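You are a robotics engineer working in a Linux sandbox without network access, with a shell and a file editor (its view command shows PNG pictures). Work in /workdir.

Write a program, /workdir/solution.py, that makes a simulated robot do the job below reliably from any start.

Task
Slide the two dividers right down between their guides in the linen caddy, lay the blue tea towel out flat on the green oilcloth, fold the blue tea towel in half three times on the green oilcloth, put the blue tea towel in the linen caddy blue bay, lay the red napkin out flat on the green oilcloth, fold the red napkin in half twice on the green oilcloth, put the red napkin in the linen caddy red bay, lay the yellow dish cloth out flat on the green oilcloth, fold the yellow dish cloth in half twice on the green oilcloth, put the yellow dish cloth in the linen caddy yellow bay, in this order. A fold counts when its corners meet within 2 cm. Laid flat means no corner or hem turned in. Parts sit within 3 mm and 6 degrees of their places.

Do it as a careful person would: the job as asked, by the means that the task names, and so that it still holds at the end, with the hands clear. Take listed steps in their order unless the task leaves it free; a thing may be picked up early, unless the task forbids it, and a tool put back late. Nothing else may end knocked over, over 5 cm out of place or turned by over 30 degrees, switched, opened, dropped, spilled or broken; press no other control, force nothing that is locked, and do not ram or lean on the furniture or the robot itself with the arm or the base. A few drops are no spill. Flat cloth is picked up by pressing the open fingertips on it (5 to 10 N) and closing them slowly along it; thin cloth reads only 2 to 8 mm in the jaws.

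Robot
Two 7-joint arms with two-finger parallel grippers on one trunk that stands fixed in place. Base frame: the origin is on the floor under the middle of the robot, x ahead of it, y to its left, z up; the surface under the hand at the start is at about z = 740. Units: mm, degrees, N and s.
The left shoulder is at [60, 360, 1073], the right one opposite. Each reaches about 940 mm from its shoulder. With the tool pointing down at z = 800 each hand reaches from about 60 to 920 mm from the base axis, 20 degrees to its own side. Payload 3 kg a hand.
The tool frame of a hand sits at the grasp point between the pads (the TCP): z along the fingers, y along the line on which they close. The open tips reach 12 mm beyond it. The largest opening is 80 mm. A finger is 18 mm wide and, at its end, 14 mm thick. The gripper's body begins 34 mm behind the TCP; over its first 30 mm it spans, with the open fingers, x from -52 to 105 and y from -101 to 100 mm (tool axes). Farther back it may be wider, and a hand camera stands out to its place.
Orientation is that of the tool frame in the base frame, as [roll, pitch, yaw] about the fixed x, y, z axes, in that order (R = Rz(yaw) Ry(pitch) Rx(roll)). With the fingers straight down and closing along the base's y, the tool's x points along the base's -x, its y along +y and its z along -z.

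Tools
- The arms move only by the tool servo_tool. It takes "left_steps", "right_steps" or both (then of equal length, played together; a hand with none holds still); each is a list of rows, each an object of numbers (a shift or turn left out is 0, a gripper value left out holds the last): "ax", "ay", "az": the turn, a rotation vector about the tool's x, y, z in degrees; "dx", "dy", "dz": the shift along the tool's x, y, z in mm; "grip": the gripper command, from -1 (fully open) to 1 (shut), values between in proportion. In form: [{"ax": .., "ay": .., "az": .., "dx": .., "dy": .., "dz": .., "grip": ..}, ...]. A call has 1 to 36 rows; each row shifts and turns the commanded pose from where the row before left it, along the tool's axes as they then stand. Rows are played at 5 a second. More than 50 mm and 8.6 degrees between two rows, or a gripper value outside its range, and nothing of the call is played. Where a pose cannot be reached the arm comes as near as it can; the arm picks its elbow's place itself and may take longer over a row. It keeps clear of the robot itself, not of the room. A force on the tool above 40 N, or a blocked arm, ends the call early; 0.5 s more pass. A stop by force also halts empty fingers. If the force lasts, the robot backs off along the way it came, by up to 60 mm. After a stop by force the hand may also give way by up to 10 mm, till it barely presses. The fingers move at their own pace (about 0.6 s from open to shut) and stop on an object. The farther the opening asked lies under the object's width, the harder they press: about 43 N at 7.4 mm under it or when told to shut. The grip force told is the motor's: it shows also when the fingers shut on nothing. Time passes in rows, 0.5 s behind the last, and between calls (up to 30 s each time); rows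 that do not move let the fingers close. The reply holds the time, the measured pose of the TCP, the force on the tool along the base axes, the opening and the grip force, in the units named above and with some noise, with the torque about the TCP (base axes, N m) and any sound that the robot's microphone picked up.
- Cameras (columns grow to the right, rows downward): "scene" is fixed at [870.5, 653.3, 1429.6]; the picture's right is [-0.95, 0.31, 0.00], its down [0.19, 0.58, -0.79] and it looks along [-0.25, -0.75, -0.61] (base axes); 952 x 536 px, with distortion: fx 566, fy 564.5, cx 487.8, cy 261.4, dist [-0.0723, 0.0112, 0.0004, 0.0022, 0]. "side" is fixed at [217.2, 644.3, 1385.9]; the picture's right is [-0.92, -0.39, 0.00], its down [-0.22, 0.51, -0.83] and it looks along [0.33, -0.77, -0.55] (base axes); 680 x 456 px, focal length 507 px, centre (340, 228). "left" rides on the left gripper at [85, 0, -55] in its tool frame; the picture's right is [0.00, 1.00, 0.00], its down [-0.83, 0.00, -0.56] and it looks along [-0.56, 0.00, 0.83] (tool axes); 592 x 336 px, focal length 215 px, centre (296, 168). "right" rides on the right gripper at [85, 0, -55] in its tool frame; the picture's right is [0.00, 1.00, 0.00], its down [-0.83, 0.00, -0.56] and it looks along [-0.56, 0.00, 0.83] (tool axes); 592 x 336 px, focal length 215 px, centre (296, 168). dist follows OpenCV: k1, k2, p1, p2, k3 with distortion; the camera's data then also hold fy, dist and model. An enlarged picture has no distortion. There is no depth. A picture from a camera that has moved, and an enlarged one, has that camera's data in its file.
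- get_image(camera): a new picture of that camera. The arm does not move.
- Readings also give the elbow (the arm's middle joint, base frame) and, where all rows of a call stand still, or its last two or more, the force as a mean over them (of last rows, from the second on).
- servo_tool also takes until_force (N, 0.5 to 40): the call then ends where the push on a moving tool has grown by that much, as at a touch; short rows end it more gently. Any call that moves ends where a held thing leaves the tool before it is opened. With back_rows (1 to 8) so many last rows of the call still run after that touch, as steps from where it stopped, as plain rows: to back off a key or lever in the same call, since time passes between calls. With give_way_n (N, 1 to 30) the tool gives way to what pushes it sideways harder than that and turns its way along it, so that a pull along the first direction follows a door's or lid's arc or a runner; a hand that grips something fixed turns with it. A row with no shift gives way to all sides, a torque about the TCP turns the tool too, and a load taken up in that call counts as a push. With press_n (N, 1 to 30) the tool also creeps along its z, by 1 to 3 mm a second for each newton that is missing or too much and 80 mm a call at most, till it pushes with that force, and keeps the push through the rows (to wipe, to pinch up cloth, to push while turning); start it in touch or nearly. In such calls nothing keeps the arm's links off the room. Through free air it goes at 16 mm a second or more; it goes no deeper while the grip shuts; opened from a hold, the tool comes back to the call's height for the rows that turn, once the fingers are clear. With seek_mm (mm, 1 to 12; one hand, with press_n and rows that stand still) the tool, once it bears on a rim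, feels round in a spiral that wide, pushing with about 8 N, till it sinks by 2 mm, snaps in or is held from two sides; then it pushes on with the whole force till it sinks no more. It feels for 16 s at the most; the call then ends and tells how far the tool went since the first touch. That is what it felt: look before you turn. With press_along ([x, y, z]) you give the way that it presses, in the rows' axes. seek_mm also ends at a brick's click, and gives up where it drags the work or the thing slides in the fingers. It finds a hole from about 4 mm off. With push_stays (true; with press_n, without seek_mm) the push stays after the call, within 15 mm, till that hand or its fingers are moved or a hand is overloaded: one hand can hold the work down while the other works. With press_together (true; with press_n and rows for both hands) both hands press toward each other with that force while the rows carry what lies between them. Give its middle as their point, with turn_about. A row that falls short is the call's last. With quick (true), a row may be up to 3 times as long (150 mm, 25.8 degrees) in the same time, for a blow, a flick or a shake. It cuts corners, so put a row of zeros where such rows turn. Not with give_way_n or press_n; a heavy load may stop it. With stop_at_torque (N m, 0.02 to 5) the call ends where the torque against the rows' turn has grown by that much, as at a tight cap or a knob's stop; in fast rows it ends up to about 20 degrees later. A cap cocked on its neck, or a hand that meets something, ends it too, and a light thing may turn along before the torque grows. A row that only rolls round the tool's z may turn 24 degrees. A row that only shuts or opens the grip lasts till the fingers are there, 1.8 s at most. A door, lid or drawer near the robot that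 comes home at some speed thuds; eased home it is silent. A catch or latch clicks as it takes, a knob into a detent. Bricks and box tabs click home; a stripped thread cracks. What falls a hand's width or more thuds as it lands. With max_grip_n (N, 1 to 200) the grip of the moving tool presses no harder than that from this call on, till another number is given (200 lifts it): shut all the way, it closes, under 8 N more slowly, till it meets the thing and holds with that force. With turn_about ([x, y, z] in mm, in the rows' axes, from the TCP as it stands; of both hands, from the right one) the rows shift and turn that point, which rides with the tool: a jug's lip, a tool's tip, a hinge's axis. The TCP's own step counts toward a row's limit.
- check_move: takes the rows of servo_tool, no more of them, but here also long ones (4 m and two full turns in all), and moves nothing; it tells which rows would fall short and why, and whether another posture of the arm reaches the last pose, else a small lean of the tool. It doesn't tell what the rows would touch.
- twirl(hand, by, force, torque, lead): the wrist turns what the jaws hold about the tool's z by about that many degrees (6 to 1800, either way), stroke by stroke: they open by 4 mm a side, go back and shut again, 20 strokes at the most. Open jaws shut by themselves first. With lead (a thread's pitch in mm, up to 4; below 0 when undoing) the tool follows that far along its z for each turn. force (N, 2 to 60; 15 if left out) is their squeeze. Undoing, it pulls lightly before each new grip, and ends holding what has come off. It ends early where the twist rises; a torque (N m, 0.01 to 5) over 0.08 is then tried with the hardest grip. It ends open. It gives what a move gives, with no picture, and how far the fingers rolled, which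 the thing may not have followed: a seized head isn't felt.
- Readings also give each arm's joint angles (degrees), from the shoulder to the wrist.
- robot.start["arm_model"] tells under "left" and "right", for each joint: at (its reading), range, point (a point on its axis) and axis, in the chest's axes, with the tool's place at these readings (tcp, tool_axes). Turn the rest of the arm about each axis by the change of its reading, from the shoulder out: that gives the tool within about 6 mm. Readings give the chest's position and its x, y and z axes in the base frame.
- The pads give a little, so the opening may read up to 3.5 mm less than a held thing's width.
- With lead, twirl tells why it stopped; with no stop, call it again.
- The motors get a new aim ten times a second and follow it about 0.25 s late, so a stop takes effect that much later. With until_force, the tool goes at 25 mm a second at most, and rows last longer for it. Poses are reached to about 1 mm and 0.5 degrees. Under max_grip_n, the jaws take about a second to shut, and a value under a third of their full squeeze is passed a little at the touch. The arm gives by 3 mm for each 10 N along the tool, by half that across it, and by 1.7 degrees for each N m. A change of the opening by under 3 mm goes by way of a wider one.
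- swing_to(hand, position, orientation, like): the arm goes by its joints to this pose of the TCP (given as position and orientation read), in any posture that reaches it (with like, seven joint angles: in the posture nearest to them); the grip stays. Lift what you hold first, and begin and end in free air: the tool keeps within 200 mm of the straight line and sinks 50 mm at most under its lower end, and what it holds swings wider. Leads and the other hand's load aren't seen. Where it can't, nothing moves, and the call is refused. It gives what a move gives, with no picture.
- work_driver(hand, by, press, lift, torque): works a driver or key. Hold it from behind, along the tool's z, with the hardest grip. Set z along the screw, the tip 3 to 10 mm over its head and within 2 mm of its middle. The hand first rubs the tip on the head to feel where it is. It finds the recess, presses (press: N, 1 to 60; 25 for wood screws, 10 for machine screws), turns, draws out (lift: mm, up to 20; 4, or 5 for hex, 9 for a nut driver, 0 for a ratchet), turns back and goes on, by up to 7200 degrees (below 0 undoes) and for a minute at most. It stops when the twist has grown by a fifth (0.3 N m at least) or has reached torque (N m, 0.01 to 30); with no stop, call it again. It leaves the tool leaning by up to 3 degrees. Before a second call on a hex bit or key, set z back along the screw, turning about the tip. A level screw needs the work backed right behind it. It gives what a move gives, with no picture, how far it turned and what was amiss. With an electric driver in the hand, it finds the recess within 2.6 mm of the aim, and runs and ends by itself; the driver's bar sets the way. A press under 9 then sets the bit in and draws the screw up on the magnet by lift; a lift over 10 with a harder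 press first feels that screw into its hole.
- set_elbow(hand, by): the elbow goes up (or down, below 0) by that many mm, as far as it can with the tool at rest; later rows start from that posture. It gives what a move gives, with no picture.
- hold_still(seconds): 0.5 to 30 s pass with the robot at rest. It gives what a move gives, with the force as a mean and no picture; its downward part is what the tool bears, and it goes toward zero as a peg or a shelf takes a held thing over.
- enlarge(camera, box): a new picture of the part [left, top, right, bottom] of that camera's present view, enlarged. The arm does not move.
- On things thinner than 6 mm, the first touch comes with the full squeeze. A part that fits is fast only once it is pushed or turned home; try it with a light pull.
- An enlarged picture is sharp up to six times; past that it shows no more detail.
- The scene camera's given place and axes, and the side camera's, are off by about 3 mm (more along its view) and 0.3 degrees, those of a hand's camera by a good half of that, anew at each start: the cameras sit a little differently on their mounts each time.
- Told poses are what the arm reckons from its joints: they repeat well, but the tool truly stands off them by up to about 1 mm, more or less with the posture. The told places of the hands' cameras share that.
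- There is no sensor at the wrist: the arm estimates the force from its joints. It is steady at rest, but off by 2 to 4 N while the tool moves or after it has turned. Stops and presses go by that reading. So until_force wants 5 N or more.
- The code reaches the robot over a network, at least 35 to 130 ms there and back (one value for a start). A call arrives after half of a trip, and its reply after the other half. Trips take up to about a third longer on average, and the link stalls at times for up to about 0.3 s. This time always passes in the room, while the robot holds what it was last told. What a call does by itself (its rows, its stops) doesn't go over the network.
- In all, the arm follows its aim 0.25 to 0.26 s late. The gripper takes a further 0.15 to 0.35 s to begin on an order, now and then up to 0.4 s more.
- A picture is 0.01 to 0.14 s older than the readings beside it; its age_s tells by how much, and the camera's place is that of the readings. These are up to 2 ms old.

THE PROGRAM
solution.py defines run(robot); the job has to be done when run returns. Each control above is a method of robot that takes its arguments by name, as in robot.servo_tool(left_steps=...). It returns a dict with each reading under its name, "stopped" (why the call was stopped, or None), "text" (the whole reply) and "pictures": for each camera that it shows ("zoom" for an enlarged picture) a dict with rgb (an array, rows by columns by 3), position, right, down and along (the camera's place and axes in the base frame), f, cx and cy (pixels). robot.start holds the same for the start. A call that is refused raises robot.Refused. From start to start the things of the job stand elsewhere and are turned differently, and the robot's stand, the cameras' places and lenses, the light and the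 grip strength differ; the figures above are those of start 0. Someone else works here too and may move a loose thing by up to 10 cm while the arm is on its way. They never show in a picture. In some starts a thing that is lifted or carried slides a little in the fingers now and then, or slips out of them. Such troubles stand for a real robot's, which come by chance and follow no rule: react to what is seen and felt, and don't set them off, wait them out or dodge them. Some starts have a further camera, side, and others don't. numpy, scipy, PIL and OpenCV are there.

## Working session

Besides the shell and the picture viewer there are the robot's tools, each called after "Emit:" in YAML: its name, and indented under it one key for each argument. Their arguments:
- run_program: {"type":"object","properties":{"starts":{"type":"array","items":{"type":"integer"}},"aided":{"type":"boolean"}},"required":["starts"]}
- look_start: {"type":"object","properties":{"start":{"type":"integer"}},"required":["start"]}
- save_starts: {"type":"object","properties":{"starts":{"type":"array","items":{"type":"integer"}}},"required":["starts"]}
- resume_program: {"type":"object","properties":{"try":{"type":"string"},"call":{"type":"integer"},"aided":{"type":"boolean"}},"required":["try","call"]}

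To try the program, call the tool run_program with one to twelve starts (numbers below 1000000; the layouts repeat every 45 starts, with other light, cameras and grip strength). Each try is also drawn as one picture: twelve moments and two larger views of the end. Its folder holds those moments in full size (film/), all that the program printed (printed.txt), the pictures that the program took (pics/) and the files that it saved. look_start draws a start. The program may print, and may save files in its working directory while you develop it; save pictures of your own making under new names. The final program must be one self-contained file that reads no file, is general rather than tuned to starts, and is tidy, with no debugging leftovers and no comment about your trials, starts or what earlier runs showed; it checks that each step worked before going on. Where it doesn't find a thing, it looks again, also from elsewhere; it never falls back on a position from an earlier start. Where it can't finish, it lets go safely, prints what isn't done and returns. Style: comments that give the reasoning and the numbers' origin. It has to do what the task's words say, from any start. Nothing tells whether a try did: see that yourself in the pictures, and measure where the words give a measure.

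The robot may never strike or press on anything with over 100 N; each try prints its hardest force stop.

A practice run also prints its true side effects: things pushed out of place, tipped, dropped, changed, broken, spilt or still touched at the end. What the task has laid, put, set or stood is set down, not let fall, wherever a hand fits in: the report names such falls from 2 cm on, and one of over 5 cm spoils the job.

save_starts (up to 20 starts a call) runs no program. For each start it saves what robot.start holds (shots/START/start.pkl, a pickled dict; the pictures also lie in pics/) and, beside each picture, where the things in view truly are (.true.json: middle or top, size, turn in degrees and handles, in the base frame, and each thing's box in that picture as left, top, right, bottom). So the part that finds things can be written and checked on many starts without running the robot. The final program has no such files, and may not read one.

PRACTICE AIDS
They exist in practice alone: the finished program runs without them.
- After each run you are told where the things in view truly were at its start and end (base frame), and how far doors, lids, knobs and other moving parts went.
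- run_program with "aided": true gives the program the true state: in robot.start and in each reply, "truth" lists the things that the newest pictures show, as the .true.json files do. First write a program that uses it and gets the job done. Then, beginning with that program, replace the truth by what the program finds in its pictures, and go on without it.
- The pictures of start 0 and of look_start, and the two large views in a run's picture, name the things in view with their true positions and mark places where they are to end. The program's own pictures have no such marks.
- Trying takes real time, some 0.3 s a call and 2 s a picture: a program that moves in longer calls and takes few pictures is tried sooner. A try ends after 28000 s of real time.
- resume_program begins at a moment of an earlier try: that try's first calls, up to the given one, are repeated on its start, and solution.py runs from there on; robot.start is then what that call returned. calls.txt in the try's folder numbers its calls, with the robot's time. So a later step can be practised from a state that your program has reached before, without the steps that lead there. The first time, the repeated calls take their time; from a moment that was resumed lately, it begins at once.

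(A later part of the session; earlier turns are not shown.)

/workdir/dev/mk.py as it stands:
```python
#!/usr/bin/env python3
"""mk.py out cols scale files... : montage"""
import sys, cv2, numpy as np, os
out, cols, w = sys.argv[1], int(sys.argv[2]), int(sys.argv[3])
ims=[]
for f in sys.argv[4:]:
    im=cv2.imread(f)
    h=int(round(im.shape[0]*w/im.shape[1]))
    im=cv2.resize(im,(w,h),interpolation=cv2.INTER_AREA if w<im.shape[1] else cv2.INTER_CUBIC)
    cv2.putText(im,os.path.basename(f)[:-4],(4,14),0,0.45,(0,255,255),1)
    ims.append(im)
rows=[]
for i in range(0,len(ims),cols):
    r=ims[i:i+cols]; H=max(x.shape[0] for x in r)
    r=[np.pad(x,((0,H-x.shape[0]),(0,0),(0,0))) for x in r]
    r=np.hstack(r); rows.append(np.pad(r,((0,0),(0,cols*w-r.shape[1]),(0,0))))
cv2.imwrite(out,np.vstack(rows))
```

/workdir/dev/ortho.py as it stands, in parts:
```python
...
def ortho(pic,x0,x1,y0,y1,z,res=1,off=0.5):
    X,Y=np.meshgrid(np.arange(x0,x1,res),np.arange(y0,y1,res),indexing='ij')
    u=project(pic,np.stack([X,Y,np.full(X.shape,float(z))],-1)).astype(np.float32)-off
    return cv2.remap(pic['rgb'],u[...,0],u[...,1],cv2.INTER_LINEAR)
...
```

View /workdir/view/a.png

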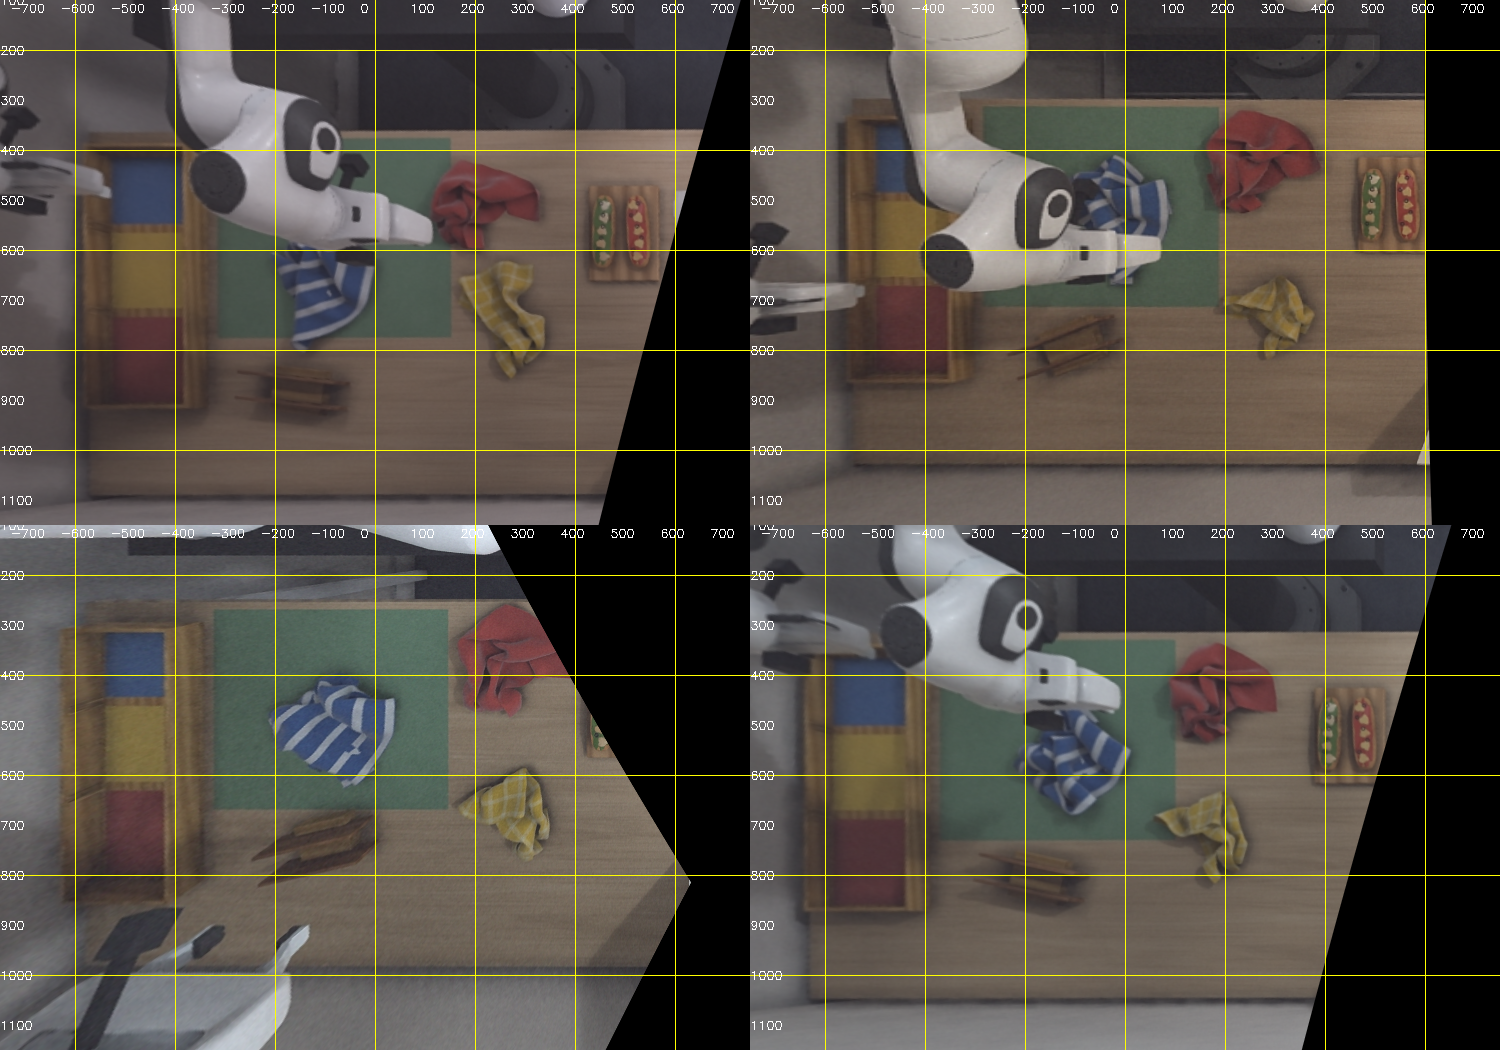

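```bash
cd /workdir
cat > dev/base0.py <<'E'
import time, math, os, numpy as np, cv2
from scipy.spatial.transform import Rotation as Rot
V=lambda *a: np.array(a,float)
np.set_printoptions(precision=1,suppress=True,linewidth=200)
DOWN=Rot.from_euler('xyz',[180,0,180],degrees=True)
LOG=open('log.txt','w',buffering=1)
def say(*a): print(*a,file=LOG)
def down(yaw=0,tilt=0,roll=0):
    return Rot.from_euler('z',yaw,degrees=True)*DOWN*Rot.from_euler('y',tilt,degrees=True)*Rot.from_euler('x',roll,degrees=True)
def gripval(gap): return float(np.clip(1-gap/40,-1,1))
def yaw_of(d): return math.degrees(math.atan2(d[1],d[0]))
def wrap(a,c=0,per=360): return (a-c+per/2)%per-per/2+c
def unit(v): return v/np.linalg.norm(v)
class Rig:
    def __init__(s,robot):
        s.robot=robot; s.r=robot.start; s.truth=robot.start.get('truth'); s.t0=time.time(); s.n=0; s.k=0
        if 'left_position' not in s.r: s.r=robot.hold_still(seconds=0.5)
        s.cmd={}; s.sync('left'); s.sync('right')
    def meas(s,h): return V(*s.r[h+'_position']), Rot.from_euler('xyz',s.r[h+'_orientation'],degrees=True)
    def sync(s,h): s.cmd[h]=s.meas(h)
    def call(s,name,**kw):
        r=getattr(s.robot,name)(**kw); s.n+=1
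        if 'left_position' in r: s.r=r
        if 'truth' in r: s.truth=r['truth']
        if r.get('stopped') and 'as much as' not in r['stopped']: say('   stopped:',s.n,r['stopped'])
        return r
    def play(s,paths,grips=None,**kw):
        n=max(len(p) for p in paths.values())
        for k in range(0,n,36):
            a={}
            for h,path in paths.items():
                p0,R0=s.cmd[h]; rows=[]
                for i in range(k,min(n,k+36)):
                    p,R=path[min(i,len(path)-1)]
                    d=R0.inv().apply(p-p0); w=(R0.inv()*R).as_rotvec(degrees=True)
                    row=dict(dx=d[0],dy=d[1],dz=d[2],ax=w[0],ay=w[1],az=w[2])
                    if grips and h in grips: row['grip']=gripval(grips[h][min(i,len(grips[h])-1)])
                    rows.append({q:float(v) for q,v in row.items()}); p0,R0=p,R
                a[h+'_steps']=rows; s.cmd[h]=(p0,R0)
            r=s.call('servo_tool',**a,**kw)
            if r['stopped'] or 'press_n' in kw:
                for h in paths: s.sync(h)
                if r['stopped']: return r
        return r
    def go(s,speed=240,gap=None,kw={},**goals):
        g={h:(V(*v[0]),v[1] if v[1] is not None else s.cmd[h][1]) for h,v in goals.items()}
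        n=1; turn=8.3 if speed<=250 else 16
        if speed>250: kw=dict(kw,quick=True)
        for h,(p,R) in g.items():
            p0,R0=s.cmd[h]
            n=max(n,math.ceil(np.linalg.norm(p-p0)/(speed/5)),math.ceil(np.degrees((R0.inv()*R).magnitude())/turn))
        paths={}
        for h,(p,R) in g.items():
            p0,R0=s.cmd[h]; w=(R0.inv()*R).as_rotvec()
            paths[h]=[(p0+(p-p0)*i/n,R0*Rot.from_rotvec(w*i/n)) for i in range(1,n+1)]
        return s.play(paths,{h:[gap] for h in g} if gap is not None else None,**kw)
    def by(s,hs,d,**kw):
        hs=[hs] if isinstance(hs,str) else hs
        return s.go(**{h:(s.cmd[h][0]+V(*d),None) for h in hs},**kw)
    def grip(s,hs,gaps,**kw):
        hs=[hs] if isinstance(hs,str) else hs
        return s.play({h:[s.cmd[h]]*len(gaps) for h in hs},{h:gaps for h in hs},**kw)
    def wait(s,t): return s.call('hold_still',seconds=t)
    def pic(s,c,box=None,tag=None):
        p=s.call('get_image',camera=c)['pictures'][c] if box is None else s.call('enlarge',camera=c,box=[int(b) for b in box])['pictures']['zoom']
        if tag: s.k+=1; cv2.imwrite(f'v{s.k:03d}_{tag}.jpg',p['rgb'][:,:,::-1])
        return p
    def thing(s,name): return [t for t in s.truth if t['name']==name][0]
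    def own(s,name): return np.array(s.thing(name)['own_corners'])
    def log(s,msg,h=None,name=None):
        o=f"[{s.n} t={s.r['time_s']} r={time.time()-s.t0:.0f}] {msg}"
        for q in ([h] if isinstance(h,str) else h or []):
            o+=f" {q[0]}:{s.r[q+'_position']} Fz{s.r[q+'_ft_force'][2]} gap {s.r[q+'_finger_gap']} gf {s.r[q+'_grasp_force']}"
        if name:
            t=s.thing(name); o+=f" own {[[int(x) for x in c] for c in t['own_corners']]} open {t['lies_open']} top {t['top_z']}".replace(', ',',')
        say(o)
def project(pic,P):
    d=np.asarray(P,float)-pic['position']; z=d@pic['along']
    return np.stack([pic['cx']+pic['f']*(d@pic['right'])/z,pic['cy']+pic.get('fy',pic['f'])*(d@pic['down'])/z],-1)
def cam(g,h):
    p,R=g.meas(h)
    return dict(position=p+R.apply([85,0,-55]),right=R.apply([0,1,0]),down=R.apply([-.83,0,-.56]),along=R.apply([-.56,0,.83]),f=215,cx=296,cy=168)
def zoom_on(g,h,P,r,tag=None):
    pic=cam(g,h); u=project(pic,P); k=pic['f']*r/((np.asarray(P)-pic['position'])@pic['along'])
    return g.pic(h,[max(0,u[0]-k),max(0,u[1]-k),min(592,u[0]+k),min(336,u[1]+k)],tag)
B,RD,Y='blue tea towel','red napkin','yellow dish cloth'
LR=['left','right']
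def pinch(g,h,p,yaw,gap=40,press=7,steps=(0,),tilt=0,**kw):
    g.go(**{h:([p[0],p[1],max(830,g.cmd[h][0][2]-100)],down(yaw,tilt))},gap=gap,speed=400)
    g.go(**{h:([p[0],p[1],758],None)})
    g.grip(h,[gap,gap],press_n=press)
    g.grip(h,list(steps),press_n=press,**kw)
def view_pose(c,yaw=0,H=450):
    R=down(yaw,23); return (V(c[0],c[1],740+H)-R.apply([85,0,-55]),R)
def top_view(g,h,c,tag='top',yaw=0,H=450,off=(0,0)):
    g.go(**{h:view_pose(V(c[0]+off[0],c[1]+off[1]),yaw,H)},speed=400,gap=80)
    return zoom_on(g,h,V(c[0],c[1],740),230,tag)
def variant():
    import re
    return int(re.findall(r'start(\d+)',os.getcwd())[-1])
PARK={'left':([400,380,1050],down(0)),'right':([400,-400,1050],down(0))}
E
cat > dev/e3.py <<'E'
def run(robot):
    g=Rig(robot); print(os.getcwd())
    x=int(g.thing(B)['centre'][0]); v={556:0,516:1,615:2,644:3,569:4,560:5,590:6,555:7,533:8}[x]
    O=V(*[t for t in g.truth if t['name']=='linen caddy'][0]['centre'])+V(-83,355,-22)
    name=[B,RD,Y][v%3]; diag={B:490,RD:440,Y:370}[name]
    h,o=('right','left') if name==B else ('left','right'); s=1 if h=='left' else -1
    if name!=B:
        c=V(*g.thing(B)['centre']); pinch(g,'right',c,0,80); g.go(right=([c[0],c[1],1100],None),speed=400); g.go(right=([O[0]+80,O[1]-350,1100],None),speed=400); g.go(right=([O[0]+80,O[1]-350,830],None),speed=400); g.grip('right',[80]); g.go(right=PARK['right'],speed=400)
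    else: g.go(left=PARK['left'],speed=400)
    g.pic('scene')
    c=V(*g.thing(name)['centre']); cs=g.own(name)
    for i in np.argsort(-np.linalg.norm((cs-c)[:,:2],axis=1)):
        d=unit((c-cs[i])[:2]); p=cs[i][:2]+d*15
        if np.hypot(p[0]-60,p[1]-s*360)>790: continue
        yaw=wrap(yaw_of(d)+90,0,180)
        g.go(**{h:([p[0],p[1],830],down(yaw))},gap=40,speed=400); zoom_on(g,h,cs[i],60,'before')
        pinch(g,h,p,yaw); g.log('pinched %d'%i,h,name)
        g.by(h,[0,0,60]); g.pic(h,[220,170,372,290],'held'); g.log('up',h,name)
        if np.linalg.norm(g.own(name)[i]-g.cmd[h][0])<35: break
    for k in range(4):
        yaw=[-135,-45,45,135][k]+(-45 if h=='left' else 45); yaw=[-90,0,90,45][k]
        g.go(**{h:([O[0],O[1]-s*170,740+diag+20],down(yaw))},speed=350); g.wait(1); g.log('hung',h,name)
        if k==0 or k==2:
            g.go(**{o:([O[0]-260,O[1]-s*330,740+diag/2+20],down(s*30,-56))},speed=400); g.pic(o,[146,20,446,316],'hang'); g.go(**{o:PARK[o]},speed=400)
        g.go(**{h:([O[0],O[1]-s*190,740+diag-10],None)})
        g.go(**{h:([O[0],O[1]+s*diag/2,790],None)},speed=240)
        g.go(**{o:view_pose(O+V(0,-s*120,0),0,420)},speed=400); zoom_on(g,o,O,220,'laid%d'%yaw); g.log('laid',h,name)
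        g.go(**{o:PARK[o]},speed=400)
E
cat dev/base0.py dev/e3.py > solution.py
```

```text
(no output)
```

Emit:
run_program:
  starts: [0,1,2,3,4,5]
  aided: true

```text
start 0: the program ran to its end; ended at 109 s after 68 calls; force stops 0; side effects: blue towel is still touched; picture: runs/007_start0/film.png
truly, at the start (base frame, mm): divider middle [848.0, -209.0, 769.0], turned 127.0 degrees; divider middle [888.0, -179.0, 769.0], turned 127.0 degrees; blue tea towel middle [556.0, -70.0, 759.0], its own corners [[541.0, -188.0, 742.0], [501.0, -84.0, 741.0], [529.0, 46.0, 741.0], [687.0, -107.0, 746.0]], 26% lying open; green oilcloth top [571.0, -90.0, 740.0], turned 90.0 degrees; linen caddy blue bay top [476.0, -445.0, 746.0], turned 90.0 degrees; red napkin middle [502.0, 259.0, 763.0], its own corners [[526.0, 204.0, 741.0], [572.0, 306.0, 763.0], [511.0, 393.0, 741.0], [426.0, 203.0, 741.0]], 31% lying open; linen caddy red bay top [814.0, -445.0, 746.0], turned 90.0 degrees; yellow dish cloth middle [747.0, 242.0, 756.0], its own corners [[845.0, 229.0, 749.0], [793.0, 272.0, 741.0], [667.0, 242.0, 741.0], [727.0, 134.0, 741.0]], 26% lying open; linen caddy yellow bay top [636.0, -445.0, 746.0], turned 90.0 degrees; linen caddy middle [654.0, -445.0, 762.0], turned -90.0 degrees
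truly, at the end (base frame, mm): divider middle [848.0, -209.0, 769.0], turned 127.0 degrees; divider middle [888.0, -179.0, 769.0], turned 127.0 degrees; blue tea towel middle [566.0, -267.0, 759.0], its own corners [[564.0, -165.0, 747.0], [616.0, -284.0, 753.0], [523.0, -157.0, 741.0], [513.0, -144.0, 747.0]], 19% lying open; green oilcloth top [571.0, -90.0, 740.0], turned 90.0 degrees; linen caddy blue bay top [477.0, -463.0, 746.0], turned 92.0 degrees; red napkin middle [502.0, 259.0, 763.0], its own corners [[526.0, 204.0, 741.0], [572.0, 306.0, 763.0], [511.0, 393.0, 741.0], [426.0, 203.0, 741.0]], 31% lying open; linen caddy red bay top [815.0, -453.0, 746.0], turned 92.0 degrees; yellow dish cloth middle [747.0, 242.0, 756.0], its own corners [[845.0, 229.0, 749.0], [793.0, 272.0, 741.0], [667.0, 242.0, 741.0], [727.0, 134.0, 741.0]], 26% lying open; linen caddy yellow bay top [637.0, -458.0, 746.0], turned 92.0 degrees; linen caddy middle [655.0, -458.0, 762.0], turned -88.0 degrees; divider stand middle [868.0, -194.0, 750.0], turned 127.0 degrees; red baguette pizza middle [566.0, 529.0, 761.0], turned 93.0 degrees; green baguette pizza middle [566.0, 461.0, 761.0], turned 88.0 degrees; serving board middle [566.0, 495.0, 746.0], turned 90.0 degrees; pizza box inner wall middle [566.0, 621.0, 741.0], turned to -0.0 degrees (shut 90.0, open 0.0); pizza box wall top middle [566.0, 650.0, 741.0], turned to -0.0 degrees (shut 90.0, open 0.0)
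truly, parts that move: pizza box inner wall turns from 90 (shut) to 0 (open) degrees: -0 at the start, -0 to -0 on the way, -0 at the end; pizza box wall top turns from 90 (shut) to 0 (open) degrees: -0 at the start, -0 to -0 on the way, -0 at the end; pizza box front wall turns from 90 (shut) to 0 (open) degrees: -0 at the start, -0 to -0 on the way, -0 at the end; pizza box left front ear turns from 90 (shut) to 0 (open) degrees: -0 at the start, -0 to -0 on the way, -0 at the end
/workdir/runs/007_start0

start 1: the program ran to its end; ended at 74 s after 52 calls; force stops 3, the hardest at 40 N; side effects: red napkin is still touched; picture: runs/007_start1/film.png
truly, at the start (base frame, mm): divider middle [740.0, -96.0, 769.0], turned 77.0 degrees; divider middle [789.0, -107.0, 769.0], turned 77.0 degrees; blue tea towel middle [516.0, -36.0, 760.0], its own corners [[488.0, -154.0, 744.0], [455.0, -51.0, 741.0], [514.0, 72.0, 741.0], [659.0, -30.0, 743.0]], 26% lying open; green oilcloth top [521.0, -40.0, 740.0], turned 90.0 degrees; linen caddy blue bay top [426.0, -395.0, 746.0], turned 90.0 degrees; red napkin middle [456.0, 312.0, 760.0], its own corners [[453.0, 243.0, 741.0], [533.0, 317.0, 744.0], [490.0, 445.0, 748.0], [357.0, 273.0, 741.0]], 29% lying open; linen caddy red bay top [764.0, -395.0, 746.0], turned 90.0 degrees; yellow dish cloth middle [699.0, 274.0, 757.0], its own corners [[795.0, 269.0, 749.0], [732.0, 305.0, 741.0], [692.0, 256.0, 784.0], [683.0, 178.0, 741.0]], 24% lying open; linen caddy yellow bay top [586.0, -395.0, 746.0], turned 90.0 degrees; linen caddy middle [604.0, -395.0, 762.0], turned -90.0 degrees; green baguette pizza middle [516.0, 511.0, 761.0], turned 88.0 degrees; divider stand middle [765.0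, -102.0, 750.0], turned 77.0 degrees; serving board middle [516.0, 545.0, 746.0], turned 90.0 degrees; red baguette pizza middle [516.0, 579.0, 761.0], turned 93.0 degrees
truly, at the end (base frame, mm): divider middle [740.0, -96.0, 769.0], turned 77.0 degrees; divider middle [789.0, -107.0, 769.0], turned 77.0 degrees; blue tea towel middle [598.0, -378.0, 779.0], its own corners [[602.0, -432.0, 747.0], [552.0, -355.0, 747.0], [626.0, -397.0, 747.0], [667.0, -412.0, 747.0]], 16% lying open; green oilcloth top [521.0, -40.0, 740.0], turned 90.0 degrees; linen caddy blue bay top [426.0, -395.0, 746.0], turned 90.0 degrees; red napkin middle [515.0, -201.0, 982.0], its own corners [[467.0, -177.0, 793.0], [543.0, -164.0, 910.0], [524.0, -179.0, 1198.0], [540.0, -161.0, 924.0]], 10% lying open; linen caddy red bay top [764.0, -395.0, 746.0], turned 90.0 degrees; yellow dish cloth middle [699.0, 274.0, 757.0], its own corners [[795.0, 269.0, 749.0], [732.0, 305.0, 741.0], [692.0, 256.0, 784.0], [683.0, 178.0, 741.0]], 24% lying open; linen caddy yellow bay top [586.0, -395.0, 746.0], turned 90.0 degrees; linen caddy middle [604.0, -395.0, 762.0], turned -90.0 degrees
truly, parts that move: pizza box inner wall turns from 90 (shut) to 0 (open) degrees: -0 at the start, -0 to -0 on the way, -0 at the end; pizza box wall top turns from 90 (shut) to 0 (open) degrees: -0 at the start, -0 to -0 on the way, -0 at the end; pizza box front wall turns from 90 (shut) to 0 (open) degrees: -0 at the start, -0 to -0 on the way, -0 at the end; pizza box right front ear turns from 90 (shut) to 0 (open) degrees: -0 at the start, -0 to -0 on the way, -0 at the end
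/workdir/runs/007_start1

start 2: the program ran to its end; ended at 79 s after 52 calls; force stops 2, the hardest at 55 N; side effects: yellow cloth is still touched; picture: runs/007_start2/film.png
truly, at the start (base frame, mm): divider middle [811.0, -151.0, 769.0], turned 84.0 degrees; divider middle [861.0, -156.0, 769.0], turned 84.0 degrees; blue tea towel middle [615.0, -114.0, 760.0], its own corners [[560.0, -213.0, 744.0], [562.0, -102.0, 741.0], [629.0, -16.0, 744.0], [755.0, -165.0, 744.0]], 24% lying open; green oilcloth top [571.0, -90.0, 740.0], turned 90.0 degrees; linen caddy blue bay top [476.0, -445.0, 746.0], turned 90.0 degrees; red napkin middle [495.0, 218.0, 762.0], its own corners [[505.0, 165.0, 741.0], [589.0, 242.0, 764.0], [503.0, 341.0, 741.0], [396.0, 175.0, 741.0]], 30% lying open; linen caddy red bay top [814.0, -445.0, 746.0], turned 90.0 degrees; yellow dish cloth middle [748.0, 254.0, 756.0], its own corners [[835.0, 309.0, 748.0], [780.0, 308.0, 742.0], [731.0, 193.0, 744.0], [767.0, 137.0, 750.0]], 29% lying open; linen caddy yellow bay top [636.0, -445.0, 746.0], turned 90.0 degrees; linen caddy middle [654.0, -445.0, 762.0], turned -90.0 degrees; green baguette pizza middle [566.0, 461.0, 761.0], turned 88.0 degrees; serving board middle [566.0, 495.0, 746.0], turned 90.0 degrees; red baguette pizza middle [566.0, 529.0, 761.0], turned 93.0 degrees; divider stand middle [836.0, -154.0, 750.0], turned 84.0 degrees
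truly, at the end (base frame, mm): divider middle [811.0, -151.0, 769.0], turned 84.0 degrees; divider middle [861.0, -156.0, 769.0], turned 84.0 degrees; blue tea towel middle [647.0, -438.0, 779.0], its own corners [[583.0, -474.0, 747.0], [642.0, -419.0, 747.0], [634.0, -442.0, 747.0], [738.0, -467.0, 747.0]], 17% lying open; green oilcloth top [571.0, -90.0, 740.0], turned 90.0 degrees; linen caddy blue bay top [476.0, -445.0, 746.0], turned 90.0 degrees; red napkin middle [494.0, 222.0, 757.0], its own corners [[507.0, 179.0, 741.0], [588.0, 249.0, 764.0], [503.0, 341.0, 741.0], [395.0, 175.0, 741.0]], 30% lying open; linen caddy red bay top [814.0, -445.0, 746.0], turned 90.0 degrees; yellow dish cloth middle [586.0, -201.0, 925.0], its own corners [[600.0, -181.0, 847.0], [544.0, -218.0, 762.0], [565.0, -117.0, 895.0], [591.0, -173.0, 1097.0]], 16% lying open; linen caddy yellow bay top [636.0, -445.0, 746.0], turned 90.0 degrees; divider stand middle [836.0, -154.0, 750.0], turned 84.0 degrees; linen caddy middle [654.0, -445.0, 762.0], turned -90.0 degrees
/workdir/runs/007_start2

start 3: the program ran to its end; ended at 104 s after 68 calls; force stops 0; side effects: blue towel is still touched; picture: runs/007_start3/film.png
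truly, at the start (base frame, mm): divider middle [853.0, -146.0, 769.0], turned 83.0 degrees; divider middle [902.0, -152.0, 769.0], turned 83.0 degrees; blue tea towel middle [644.0, -101.0, 758.0], its own corners [[604.0, -214.0, 742.0], [602.0, -99.0, 741.0], [692.0, -20.0, 741.0], [787.0, -167.0, 742.0]], 27% lying open; green oilcloth top [571.0, -90.0, 740.0], turned 90.0 degrees; linen caddy blue bay top [476.0, -445.0, 746.0], turned 90.0 degrees; red napkin middle [509.0, 199.0, 759.0], its own corners [[517.0, 115.0, 741.0], [598.0, 196.0, 768.0], [541.0, 328.0, 752.0], [432.0, 155.0, 741.0]], 28% lying open; linen caddy red bay top [814.0, -445.0, 746.0], turned 90.0 degrees; yellow dish cloth middle [739.0, 265.0, 754.0], its own corners [[854.0, 272.0, 753.0], [804.0, 287.0, 741.0], [624.0, 312.0, 741.0], [703.0, 159.0, 742.0]], 37% lying open; linen caddy yellow bay top [636.0, -445.0, 746.0], turned 90.0 degrees; linen caddy middle [654.0, -445.0, 762.0], turned -90.0 degrees; green baguette pizza middle [566.0, 461.0, 761.0], turned 88.0 degrees; serving board middle [566.0, 495.0, 746.0], turned 90.0 degrees; red baguette pizza middle [566.0, 529.0, 761.0], turned 93.0 degrees; divider stand middle [877.0, -149.0, 750.0], turned 83.0 degrees
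truly, at the end (base frame, mm): divider middle [853.0, -146.0, 769.0], turned 83.0 degrees; divider middle [902.0, -152.0, 769.0], turned 83.0 degrees; blue tea towel middle [569.0, -286.0, 756.0], its own corners [[595.0, -309.0, 741.0], [510.0, -277.0, 742.0], [598.0, -125.0, 750.0], [589.0, -232.0, 741.0]], 21% lying open; green oilcloth top [571.0, -90.0, 740.0], turned 90.0 degrees; linen caddy blue bay top [478.0, -477.0, 746.0], turned 93.0 degrees; red napkin middle [509.0, 199.0, 759.0], its own corners [[517.0, 115.0, 741.0], [598.0, 196.0, 768.0], [541.0, 328.0, 752.0], [432.0, 155.0, 741.0]], 28% lying open; linen caddy red bay top [815.0, -459.0, 746.0], turned 93.0 degrees; yellow dish cloth middle [739.0, 265.0, 754.0], its own corners [[854.0, 272.0, 753.0], [804.0, 287.0, 741.0], [624.0, 312.0, 741.0], [703.0, 159.0, 742.0]], 37% lying open; linen caddy yellow bay top [638.0, -469.0, 746.0], turned 93.0 degrees; linen caddy middle [656.0, -468.0, 762.0], turned -87.0 degrees; pizza box left front ear middle [448.0, 681.0, 741.0], turned to -0.0 degrees (shut 90.0, open 0.0); red baguette pizza middle [566.0, 529.0, 761.0], turned 93.0 degrees; divider stand middle [877.0, -149.0, 750.0], turned 83.0 degrees; green baguette pizza middle [566.0, 461.0, 761.0], turned 88.0 degrees; serving board middle [566.0, 495.0, 746.0], turned 90.0 degrees; pizza box inner wall middle [566.0, 621.0, 741.0], turned to -0.0 degrees (shut 90.0, open 0.0)
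truly, parts that move: pizza box inner wall turns from 90 (shut) to 0 (open) degrees: -0 at the start, -0 to -0 on the way, -0 at the end; pizza box wall top turns from 90 (shut) to 0 (open) degrees: -0 at the start, -0 to -0 on the way, -0 at the end; pizza box front wall turns from 90 (shut) to 0 (open) degrees: -0 at the start, -0 to -0 on the way, -0 at the end; pizza box left front ear turns from 90 (shut) to 0 (open) degrees: -0 at the start, -0 to -0 on the way, -0 at the end
/workdir/runs/007_start3

start 4: the program ran to its end; ended at 78 s after 52 calls; force stops 0; side effects: red napkin is still touched; picture: runs/007_start4/film.png
truly, at the start (base frame, mm): divider middle [743.0, -165.0, 769.0], turned 114.0 degrees; divider middle [789.0, -145.0, 769.0], turned 114.0 degrees; blue tea towel middle [569.0, -84.0, 761.0], its own corners [[561.0, -205.0, 741.0], [514.0, -83.0, 741.0], [604.0, 4.0, 741.0], [689.0, -117.0, 742.0]], 23% lying open; green oilcloth top [521.0, -140.0, 740.0], turned 90.0 degrees; linen caddy blue bay top [426.0, -495.0, 746.0], turned 90.0 degrees; red napkin middle [435.0, 176.0, 759.0], its own corners [[459.0, 105.0, 741.0], [505.0, 221.0, 761.0], [427.0, 322.0, 741.0], [324.0, 135.0, 741.0]], 35% lying open; linen caddy red bay top [764.0, -495.0, 746.0], turned 90.0 degrees; yellow dish cloth middle [651.0, 212.0, 754.0], its own corners [[757.0, 233.0, 749.0], [696.0, 262.0, 741.0], [529.0, 198.0, 741.0], [681.0, 102.0, 742.0]], 37% lying open; linen caddy yellow bay top [586.0, -495.0, 746.0], turned 90.0 degrees; linen caddy middle [604.0, -495.0, 762.0], turned -90.0 degrees; green baguette pizza middle [516.0, 411.0, 761.0], turned 88.0 degrees; serving board middle [516.0, 445.0, 746.0],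 turned 90.0 degrees; divider stand middle [766.0, -155.0, 750.0], turned 114.0 degrees; red baguette pizza middle [516.0, 479.0, 761.0], turned 93.0 degrees
truly, at the end (base frame, mm): divider middle [743.0, -165.0, 769.0], turned 114.0 degrees; divider middle [789.0, -145.0, 769.0], turned 114.0 degrees; blue tea towel middle [562.0, -499.0, 777.0], its own corners [[603.0, -523.0, 747.0], [533.0, -477.0, 747.0], [615.0, -486.0, 747.0], [609.0, -562.0, 747.0]], 15% lying open; green oilcloth top [521.0, -140.0, 740.0], turned 90.0 degrees; linen caddy blue bay top [426.0, -495.0, 746.0], turned 90.0 degrees; red napkin middle [462.0, 28.0, 749.0], its own corners [[423.0, -156.0, 741.0], [493.0, 57.0, 741.0], [473.0, 212.0, 741.0], [481.0, 20.0, 748.0]], 43% lying open; linen caddy red bay top [764.0, -495.0, 746.0], turned 90.0 degrees; yellow dish cloth middle [651.0, 212.0, 754.0], its own corners [[757.0, 233.0, 749.0], [696.0, 262.0, 741.0], [529.0, 198.0, 741.0], [681.0, 102.0, 742.0]], 37% lying open; linen caddy yellow bay top [586.0, -495.0, 746.0], turned 90.0 degrees; green baguette pizza middle [516.0, 411.0, 761.0], turned 88.0 degrees; serving board middle [516.0, 445.0, 746.0], turned 90.0 degrees; red baguette pizza middle [516.0, 479.0, 761.0], turned 93.0 degrees; pizza box inner wall middle [516.0, 571.0, 741.0], turned to -0.0 degrees (shut 90.0, open 0.0); linen caddy middle [604.0, -495.0, 762.0], turned -90.0 degrees
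truly, parts that move: pizza box inner wall turns from 90 (shut) to 0 (open) degrees: -0 at the start, -0 to -0 on the way, -0 at the end; pizza box right front ear turns from 90 (shut) to 0 (open) degrees: -0 at the start, -0 to -0 on the way, -0 at the end
/workdir/runs/007_start4

start 5: the program ran to its end; ended at 79 s after 52 calls; force stops 1, the hardest at 40 N; side effects: red napkin is still touched; yellow cloth is still touched; picture: runs/007_start5/film.png
truly, at the start (base frame, mm): divider middle [773.0, -162.0, 769.0], turned 78.0 degrees; divider middle [822.0, -173.0, 769.0], turned 78.0 degrees; blue tea towel middle [560.0, -103.0, 760.0], its own corners [[574.0, -227.0, 741.0], [502.0, -131.0, 741.0], [575.0, -15.0, 744.0], [609.0, -113.0, 772.0]], 25% lying open; green oilcloth top [521.0, -140.0, 740.0], turned 90.0 degrees; linen caddy blue bay top [426.0, -495.0, 746.0], turned 90.0 degrees; red napkin middle [439.0, 174.0, 757.0], its own corners [[445.0, 111.0, 741.0], [516.0, 203.0, 767.0], [466.0, 298.0, 741.0], [353.0, 126.0, 741.0]], 31% lying open; linen caddy red bay top [764.0, -495.0, 746.0], turned 90.0 degrees; yellow dish cloth middle [705.0, 176.0, 757.0], its own corners [[808.0, 183.0, 760.0], [748.0, 206.0, 743.0], [706.0, 157.0, 781.0], [686.0, 58.0, 753.0]], 26% lying open; linen caddy yellow bay top [586.0, -495.0, 746.0], turned 90.0 degrees; green baguette pizza middle [516.0, 411.0, 761.0], turned 88.0 degrees; linen caddy middle [604.0, -495.0, 762.0], turned -90.0 degrees; serving board middle [516.0, 445.0, 746.0], turned 90.0 degrees
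truly, at the end (base frame, mm): divider middle [773.0, -162.0, 769.0], turned 78.0 degrees; divider middle [822.0, -173.0, 769.0], turned 78.0 degrees; blue tea towel middle [609.0, -475.0, 783.0], its own corners [[636.0, -544.0, 747.0], [530.0, -480.0, 747.0], [597.0, -532.0, 747.0], [667.0, -465.0, 747.0]], 16% lying open; green oilcloth top [521.0, -140.0, 740.0], turned 90.0 degrees; linen caddy blue bay top [426.0, -495.0, 746.0], turned 90.0 degrees; red napkin middle [435.0, 194.0, 755.0], its own corners [[459.0, 137.0, 741.0], [511.0, 250.0, 765.0], [456.0, 305.0, 741.0], [345.0, 125.0, 741.0]], 32% lying open; linen caddy red bay top [764.0, -495.0, 746.0], turned 90.0 degrees; yellow dish cloth middle [512.0, 24.0, 752.0], its own corners [[515.0, 6.0, 741.0], [572.0, -99.0, 760.0], [515.0, 54.0, 741.0], [502.0, 158.0, 759.0]], 40% lying open; linen caddy yellow bay top [586.0, -495.0, 746.0], turned 90.0 degrees; green baguette pizza middle [516.0, 411.0, 761.0], turned 88.0 degrees; serving board middle [516.0, 445.0, 746.0], turned 90.0 degrees; red baguette pizza middle [516.0, 479.0, 761.0], turned 93.0 degrees; linen caddy middle [604.0, -495.0, 762.0], turned -90.0 degrees; pizza box inner wall middle [516.0, 571.0, 741.0], turned to -0.0 degrees (shut 90.0, open 0.0); divider stand middle [797.0, -167.0, 750.0], turned 78.0 degrees
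truly, parts that move: pizza box inner wall turns from 90 (shut) to 0 (open) degrees: -0 at the start, -0 to -0 on the way, -0 at the end
/workdir/runs/007_start5
```

```bash
cd /workdir; for s in 0 3 1 5; do echo S$s; cut -c1-190 runs/007_start$s/log.txt | head -9; done; dev/mk.py view/a.png 8 240 $(for s in 0 3; do ls runs/007_start$s/v*.jpg | head -8; done; for s in 1 4 2 5; do ls runs/007_start$s/v*.jpg | head -8; done)
```

```text
S0
[8 t=7.8 r=12] pinched 3 r:[672.2, -102.4, 755.8] Fz6.0 gap 2.0 gf 42.9 own [[540,-192,741],[502,-84,741],[552,50,742],[690,-116,743]] open 0.27 top 805.0
[10 t=8.9 r=15] up r:[671.7, -103.3, 814.3] Fz1.9 gap 2.0 gf 42.8 own [[539,-191,741],[502,-84,741],[553,50,742],[714,-109,767]] open 0.26 top 817.0
[16 t=16.2 r=26] pinched 2 r:[533.2, 30.2, 755.6] Fz8.7 gap 1.8 gf 43.1 own [[539,-191,741],[502,-84,741],[555,63,741],[719,-96,742]] open 0.29 top 801.0
[18 t=17.2 r=29] up r:[532.2, 30.4, 811.7] Fz1.2 gap 1.8 gf 43.0 own [[539,-191,741],[502,-84,741],[515,68,762],[718,-96,743]] open 0.3 top 807.0
[24 t=26.1 r=42] pinched 0 r:[543.2, -171.4, 754.6] Fz7.5 gap 0.5 gf 1.0 own [[554,-211,741],[502,-90,741],[556,68,741],[718,-96,743]] open 0.32 top 794.0
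[26 t=27.1 r=45] up r:[541.3, -173.3, 810.7] Fz-1.5 gap 0.2 gf 0.0 own [[554,-211,741],[503,-90,741],[556,68,741],[718,-96,743]] open 0.32 top 794.0
[32 t=38.8 r=70] pinched 1 r:[515.4, -81.6, 757.0] Fz6.8 gap 4.5 gf 10.6 own [[551,-216,741],[513,-88,740],[556,66,741],[706,-103,743]] open 0.3 top 793.0
[34 t=39.9 r=76] up r:[514.7, -82.4, 812.2] Fz-2.2 gap 4.2 gf 9.7 own [[513,-192,745],[522,-103,745],[557,61,741],[699,-106,743]] open 0.29 top 827.0
[36 t=43.8 r=91] hung r:[569.9, 80.0, 1245.8] Fz-3.7 gap 4.2 gf 10.0 own [[628,-14,1090],[557,61,1176],[574,127,1058],[583,56,1014]] open 0.14 top 1259.0
S3
[8 t=8.0 r=12] pinched 3 r:[775.3, -161.4, 755.7] Fz5.8 gap 0.0 gf 29.8 own [[604,-216,742],[602,-99,741],[696,-19,741],[791,-153,744]] open 0.28 top 804.0
[10 t=9.1 r=15] up r:[774.3, -160.8, 811.7] Fz-1.5 gap 0.0 gf 29.0 own [[604,-216,742],[602,-99,741],[696,-19,741],[794,-159,751]] open 0.28 top 804.0
[16 t=15.2 r=23] pinched 0 r:[608.8, -198.0, 755.6] Fz6.1 gap 0.0 gf 29.3 own [[599,-226,741],[592,-108,741],[696,-19,741],[795,-159,750]] open 0.29 top 803.0
[18 t=16.2 r=25] up r:[607.3, -199.4, 810.8] Fz-2.2 gap 0.0 gf 29.2 own [[599,-229,741],[592,-108,741],[696,-19,741],[795,-159,750]] open 0.3 top 803.0
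[24 t=25.8 r=42] pinched 2 r:[683.8, -34.6, 754.9] Fz7.0 gap 2.3 gf 14.0 own [[598,-228,742],[592,-108,741],[694,-30,741],[795,-159,750]] open 0.29 top 794.0
[26 t=26.8 r=46] up r:[683.1, -35.7, 810.7] Fz-0.7 gap 2.3 gf 13.9 own [[598,-228,742],[592,-108,741],[706,-13,741],[794,-159,751]] open 0.29 top 811.0
[32 t=37.4 r=70] pinched 1 r:[617.7, -98.9, 756.2] Fz7.1 gap 3.9 gf 10.0 own [[599,-226,741],[600,-109,740],[705,-4,741],[790,-161,750]] open 0.28 top 781.0
[34 t=38.4 r=74] up r:[616.4, -100.2, 811.7] Fz-2.8 gap 3.1 gf 7.9 own [[593,-219,744],[598,-110,741],[695,-12,741],[789,-161,750]] open 0.27 top 820.0
[36 t=44.5 r=91] hung r:[575.1, 80.0, 1245.4] Fz-1.7 gap 3.1 gf 7.5 own [[508,136,1052],[620,129,1091],[543,55,1043],[503,88,1019]] open 0.13 top 1245.0
S1
[16 t=24.4 r=52] pinched 2 l:[486.6, 430.5, 753.5] Fz6.6 gap 1.7 gf 19.5 own [[453,243,741],[533,317,744],[490,430,752],[357,273,742]] open 0.29 top 804.0
[18 t=25.4 r=54] up l:[485.6, 429.7, 810.2] Fz-2.0 gap 1.7 gf 20.3 own [[453,243,741],[533,317,744],[489,429,809],[356,273,742]] open 0.28 top 812.0
[20 t=30.7 r=67] hung l:[521.8, -203.9, 1190.2] Fz-0.8 gap 1.6 gf 19.9 own [[564,-174,782],[490,-163,903],[522,-208,1189],[523,-238,923]] open 0.13 top 1192.0
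[27 t=40.9 r=91] laid l:[514.5, 206.9, 810.0] Fz-0.8 gap 1.6 gf 19.7 own [[568,-129,742],[508,-28,741],[515,202,809],[472,11,742]] open 0.44 top 812.0
[30 t=47.3 r=105] hung l:[522.2, -184.4, 1218.9] Fz0.5 gap 1.6 gf 20.2 own [[521,-122,812],[538,-232,934],[527,-184,1218],[546,-227,948]] open 0.11 top 1221.0
[34 t=53.1 r=122] laid l:[514.7, 207.4, 810.0] Fz-2.0 gap 1.6 gf 19.8 own [[519,-114,741],[491,-61,771],[519,207,809],[497,-54,781]] open 0.22 top 812.0
[37 t=60.6 r=139] hung l:[521.5, -171.7, 1205.9] Fz-1.0 gap 1.7 gf 19.7 own [[470,-155,800],[552,-157,916],[522,-166,1204],[549,-152,931]] open 0.1 top 1207.0
   stopped: 40 stopped in row 4 (right hand): the force on the tool passed its limit at 40 N (the readings are from after the stop); the commanded pose is now the measured one
[44 t=66.3 r=152] laid l:[522.5, -166.0, 1184.9] Fz-2.7 gap 1.7 gf 20.1 own [[466,-166,778],[543,-147,895],[523,-161,1183],[540,-144,909]] open 0.1 top 1186.0
S5
[16 t=23.9 r=51] pinched 3 l:[688.8, 72.7, 756.1] Fz7.2 gap 2.2 gf 27.2 own [[805,198,754],[748,209,741],[707,134,771],[687,73,760]] open 0.26 top 790.0
[18 t=24.9 r=55] up l:[688.1, 73.3, 811.6] Fz-0.8 gap 2.2 gf 27.2 own [[804,205,760],[748,210,741],[709,133,763],[687,74,816]] open 0.27 top 822.0
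[20 t=29.0 r=64] hung l:[552.8, -240.9, 1069.8] Fz-0.1 gap 2.2 gf 27.0 own [[589,-238,834],[539,-181,741],[530,-296,862],[553,-238,1074]] open 0.16 top 1080.0
   stopped: 23 stopped in row 1 (right hand): the arm was blocked; the commanded pose is now the measured one
   stopped: 26 stopped in row 2 (right hand): the arm was blocked; the commanded pose is now the measured one
[27 t=39.4 r=87] laid l:[454.4, 116.1, 757.0] Fz1.4 gap 2.2 gf 26.4 own [[499,-77,742],[533,-138,741],[473,-39,744],[454,119,761]] open 0.53 top 770.0
[30 t=44.7 r=98] hung l:[546.9, -225.2, 1097.0] Fz-0.9 gap 2.2 gf 26.8 own [[570,-212,860],[498,-245,780],[564,-238,880],[547,-225,1101]] open 0.17 top 1107.0
[34 t=50.4 r=114] laid l:[454.6, 116.5, 756.6] Fz2.4 gap 2.2 gf 27.3 own [[552,-41,741],[480,-120,760],[532,-26,741],[455,117,761]] open 0.37 top 775.0
[37 t=56.9 r=129] hung l:[538.0, -193.5, 1064.3] Fz-0.7 gap 1.9 gf 27.0 own [[547,-144,829],[523,-265,760],[542,-148,847],[538,-191,1067]] open 0.18 top 1073.0
```

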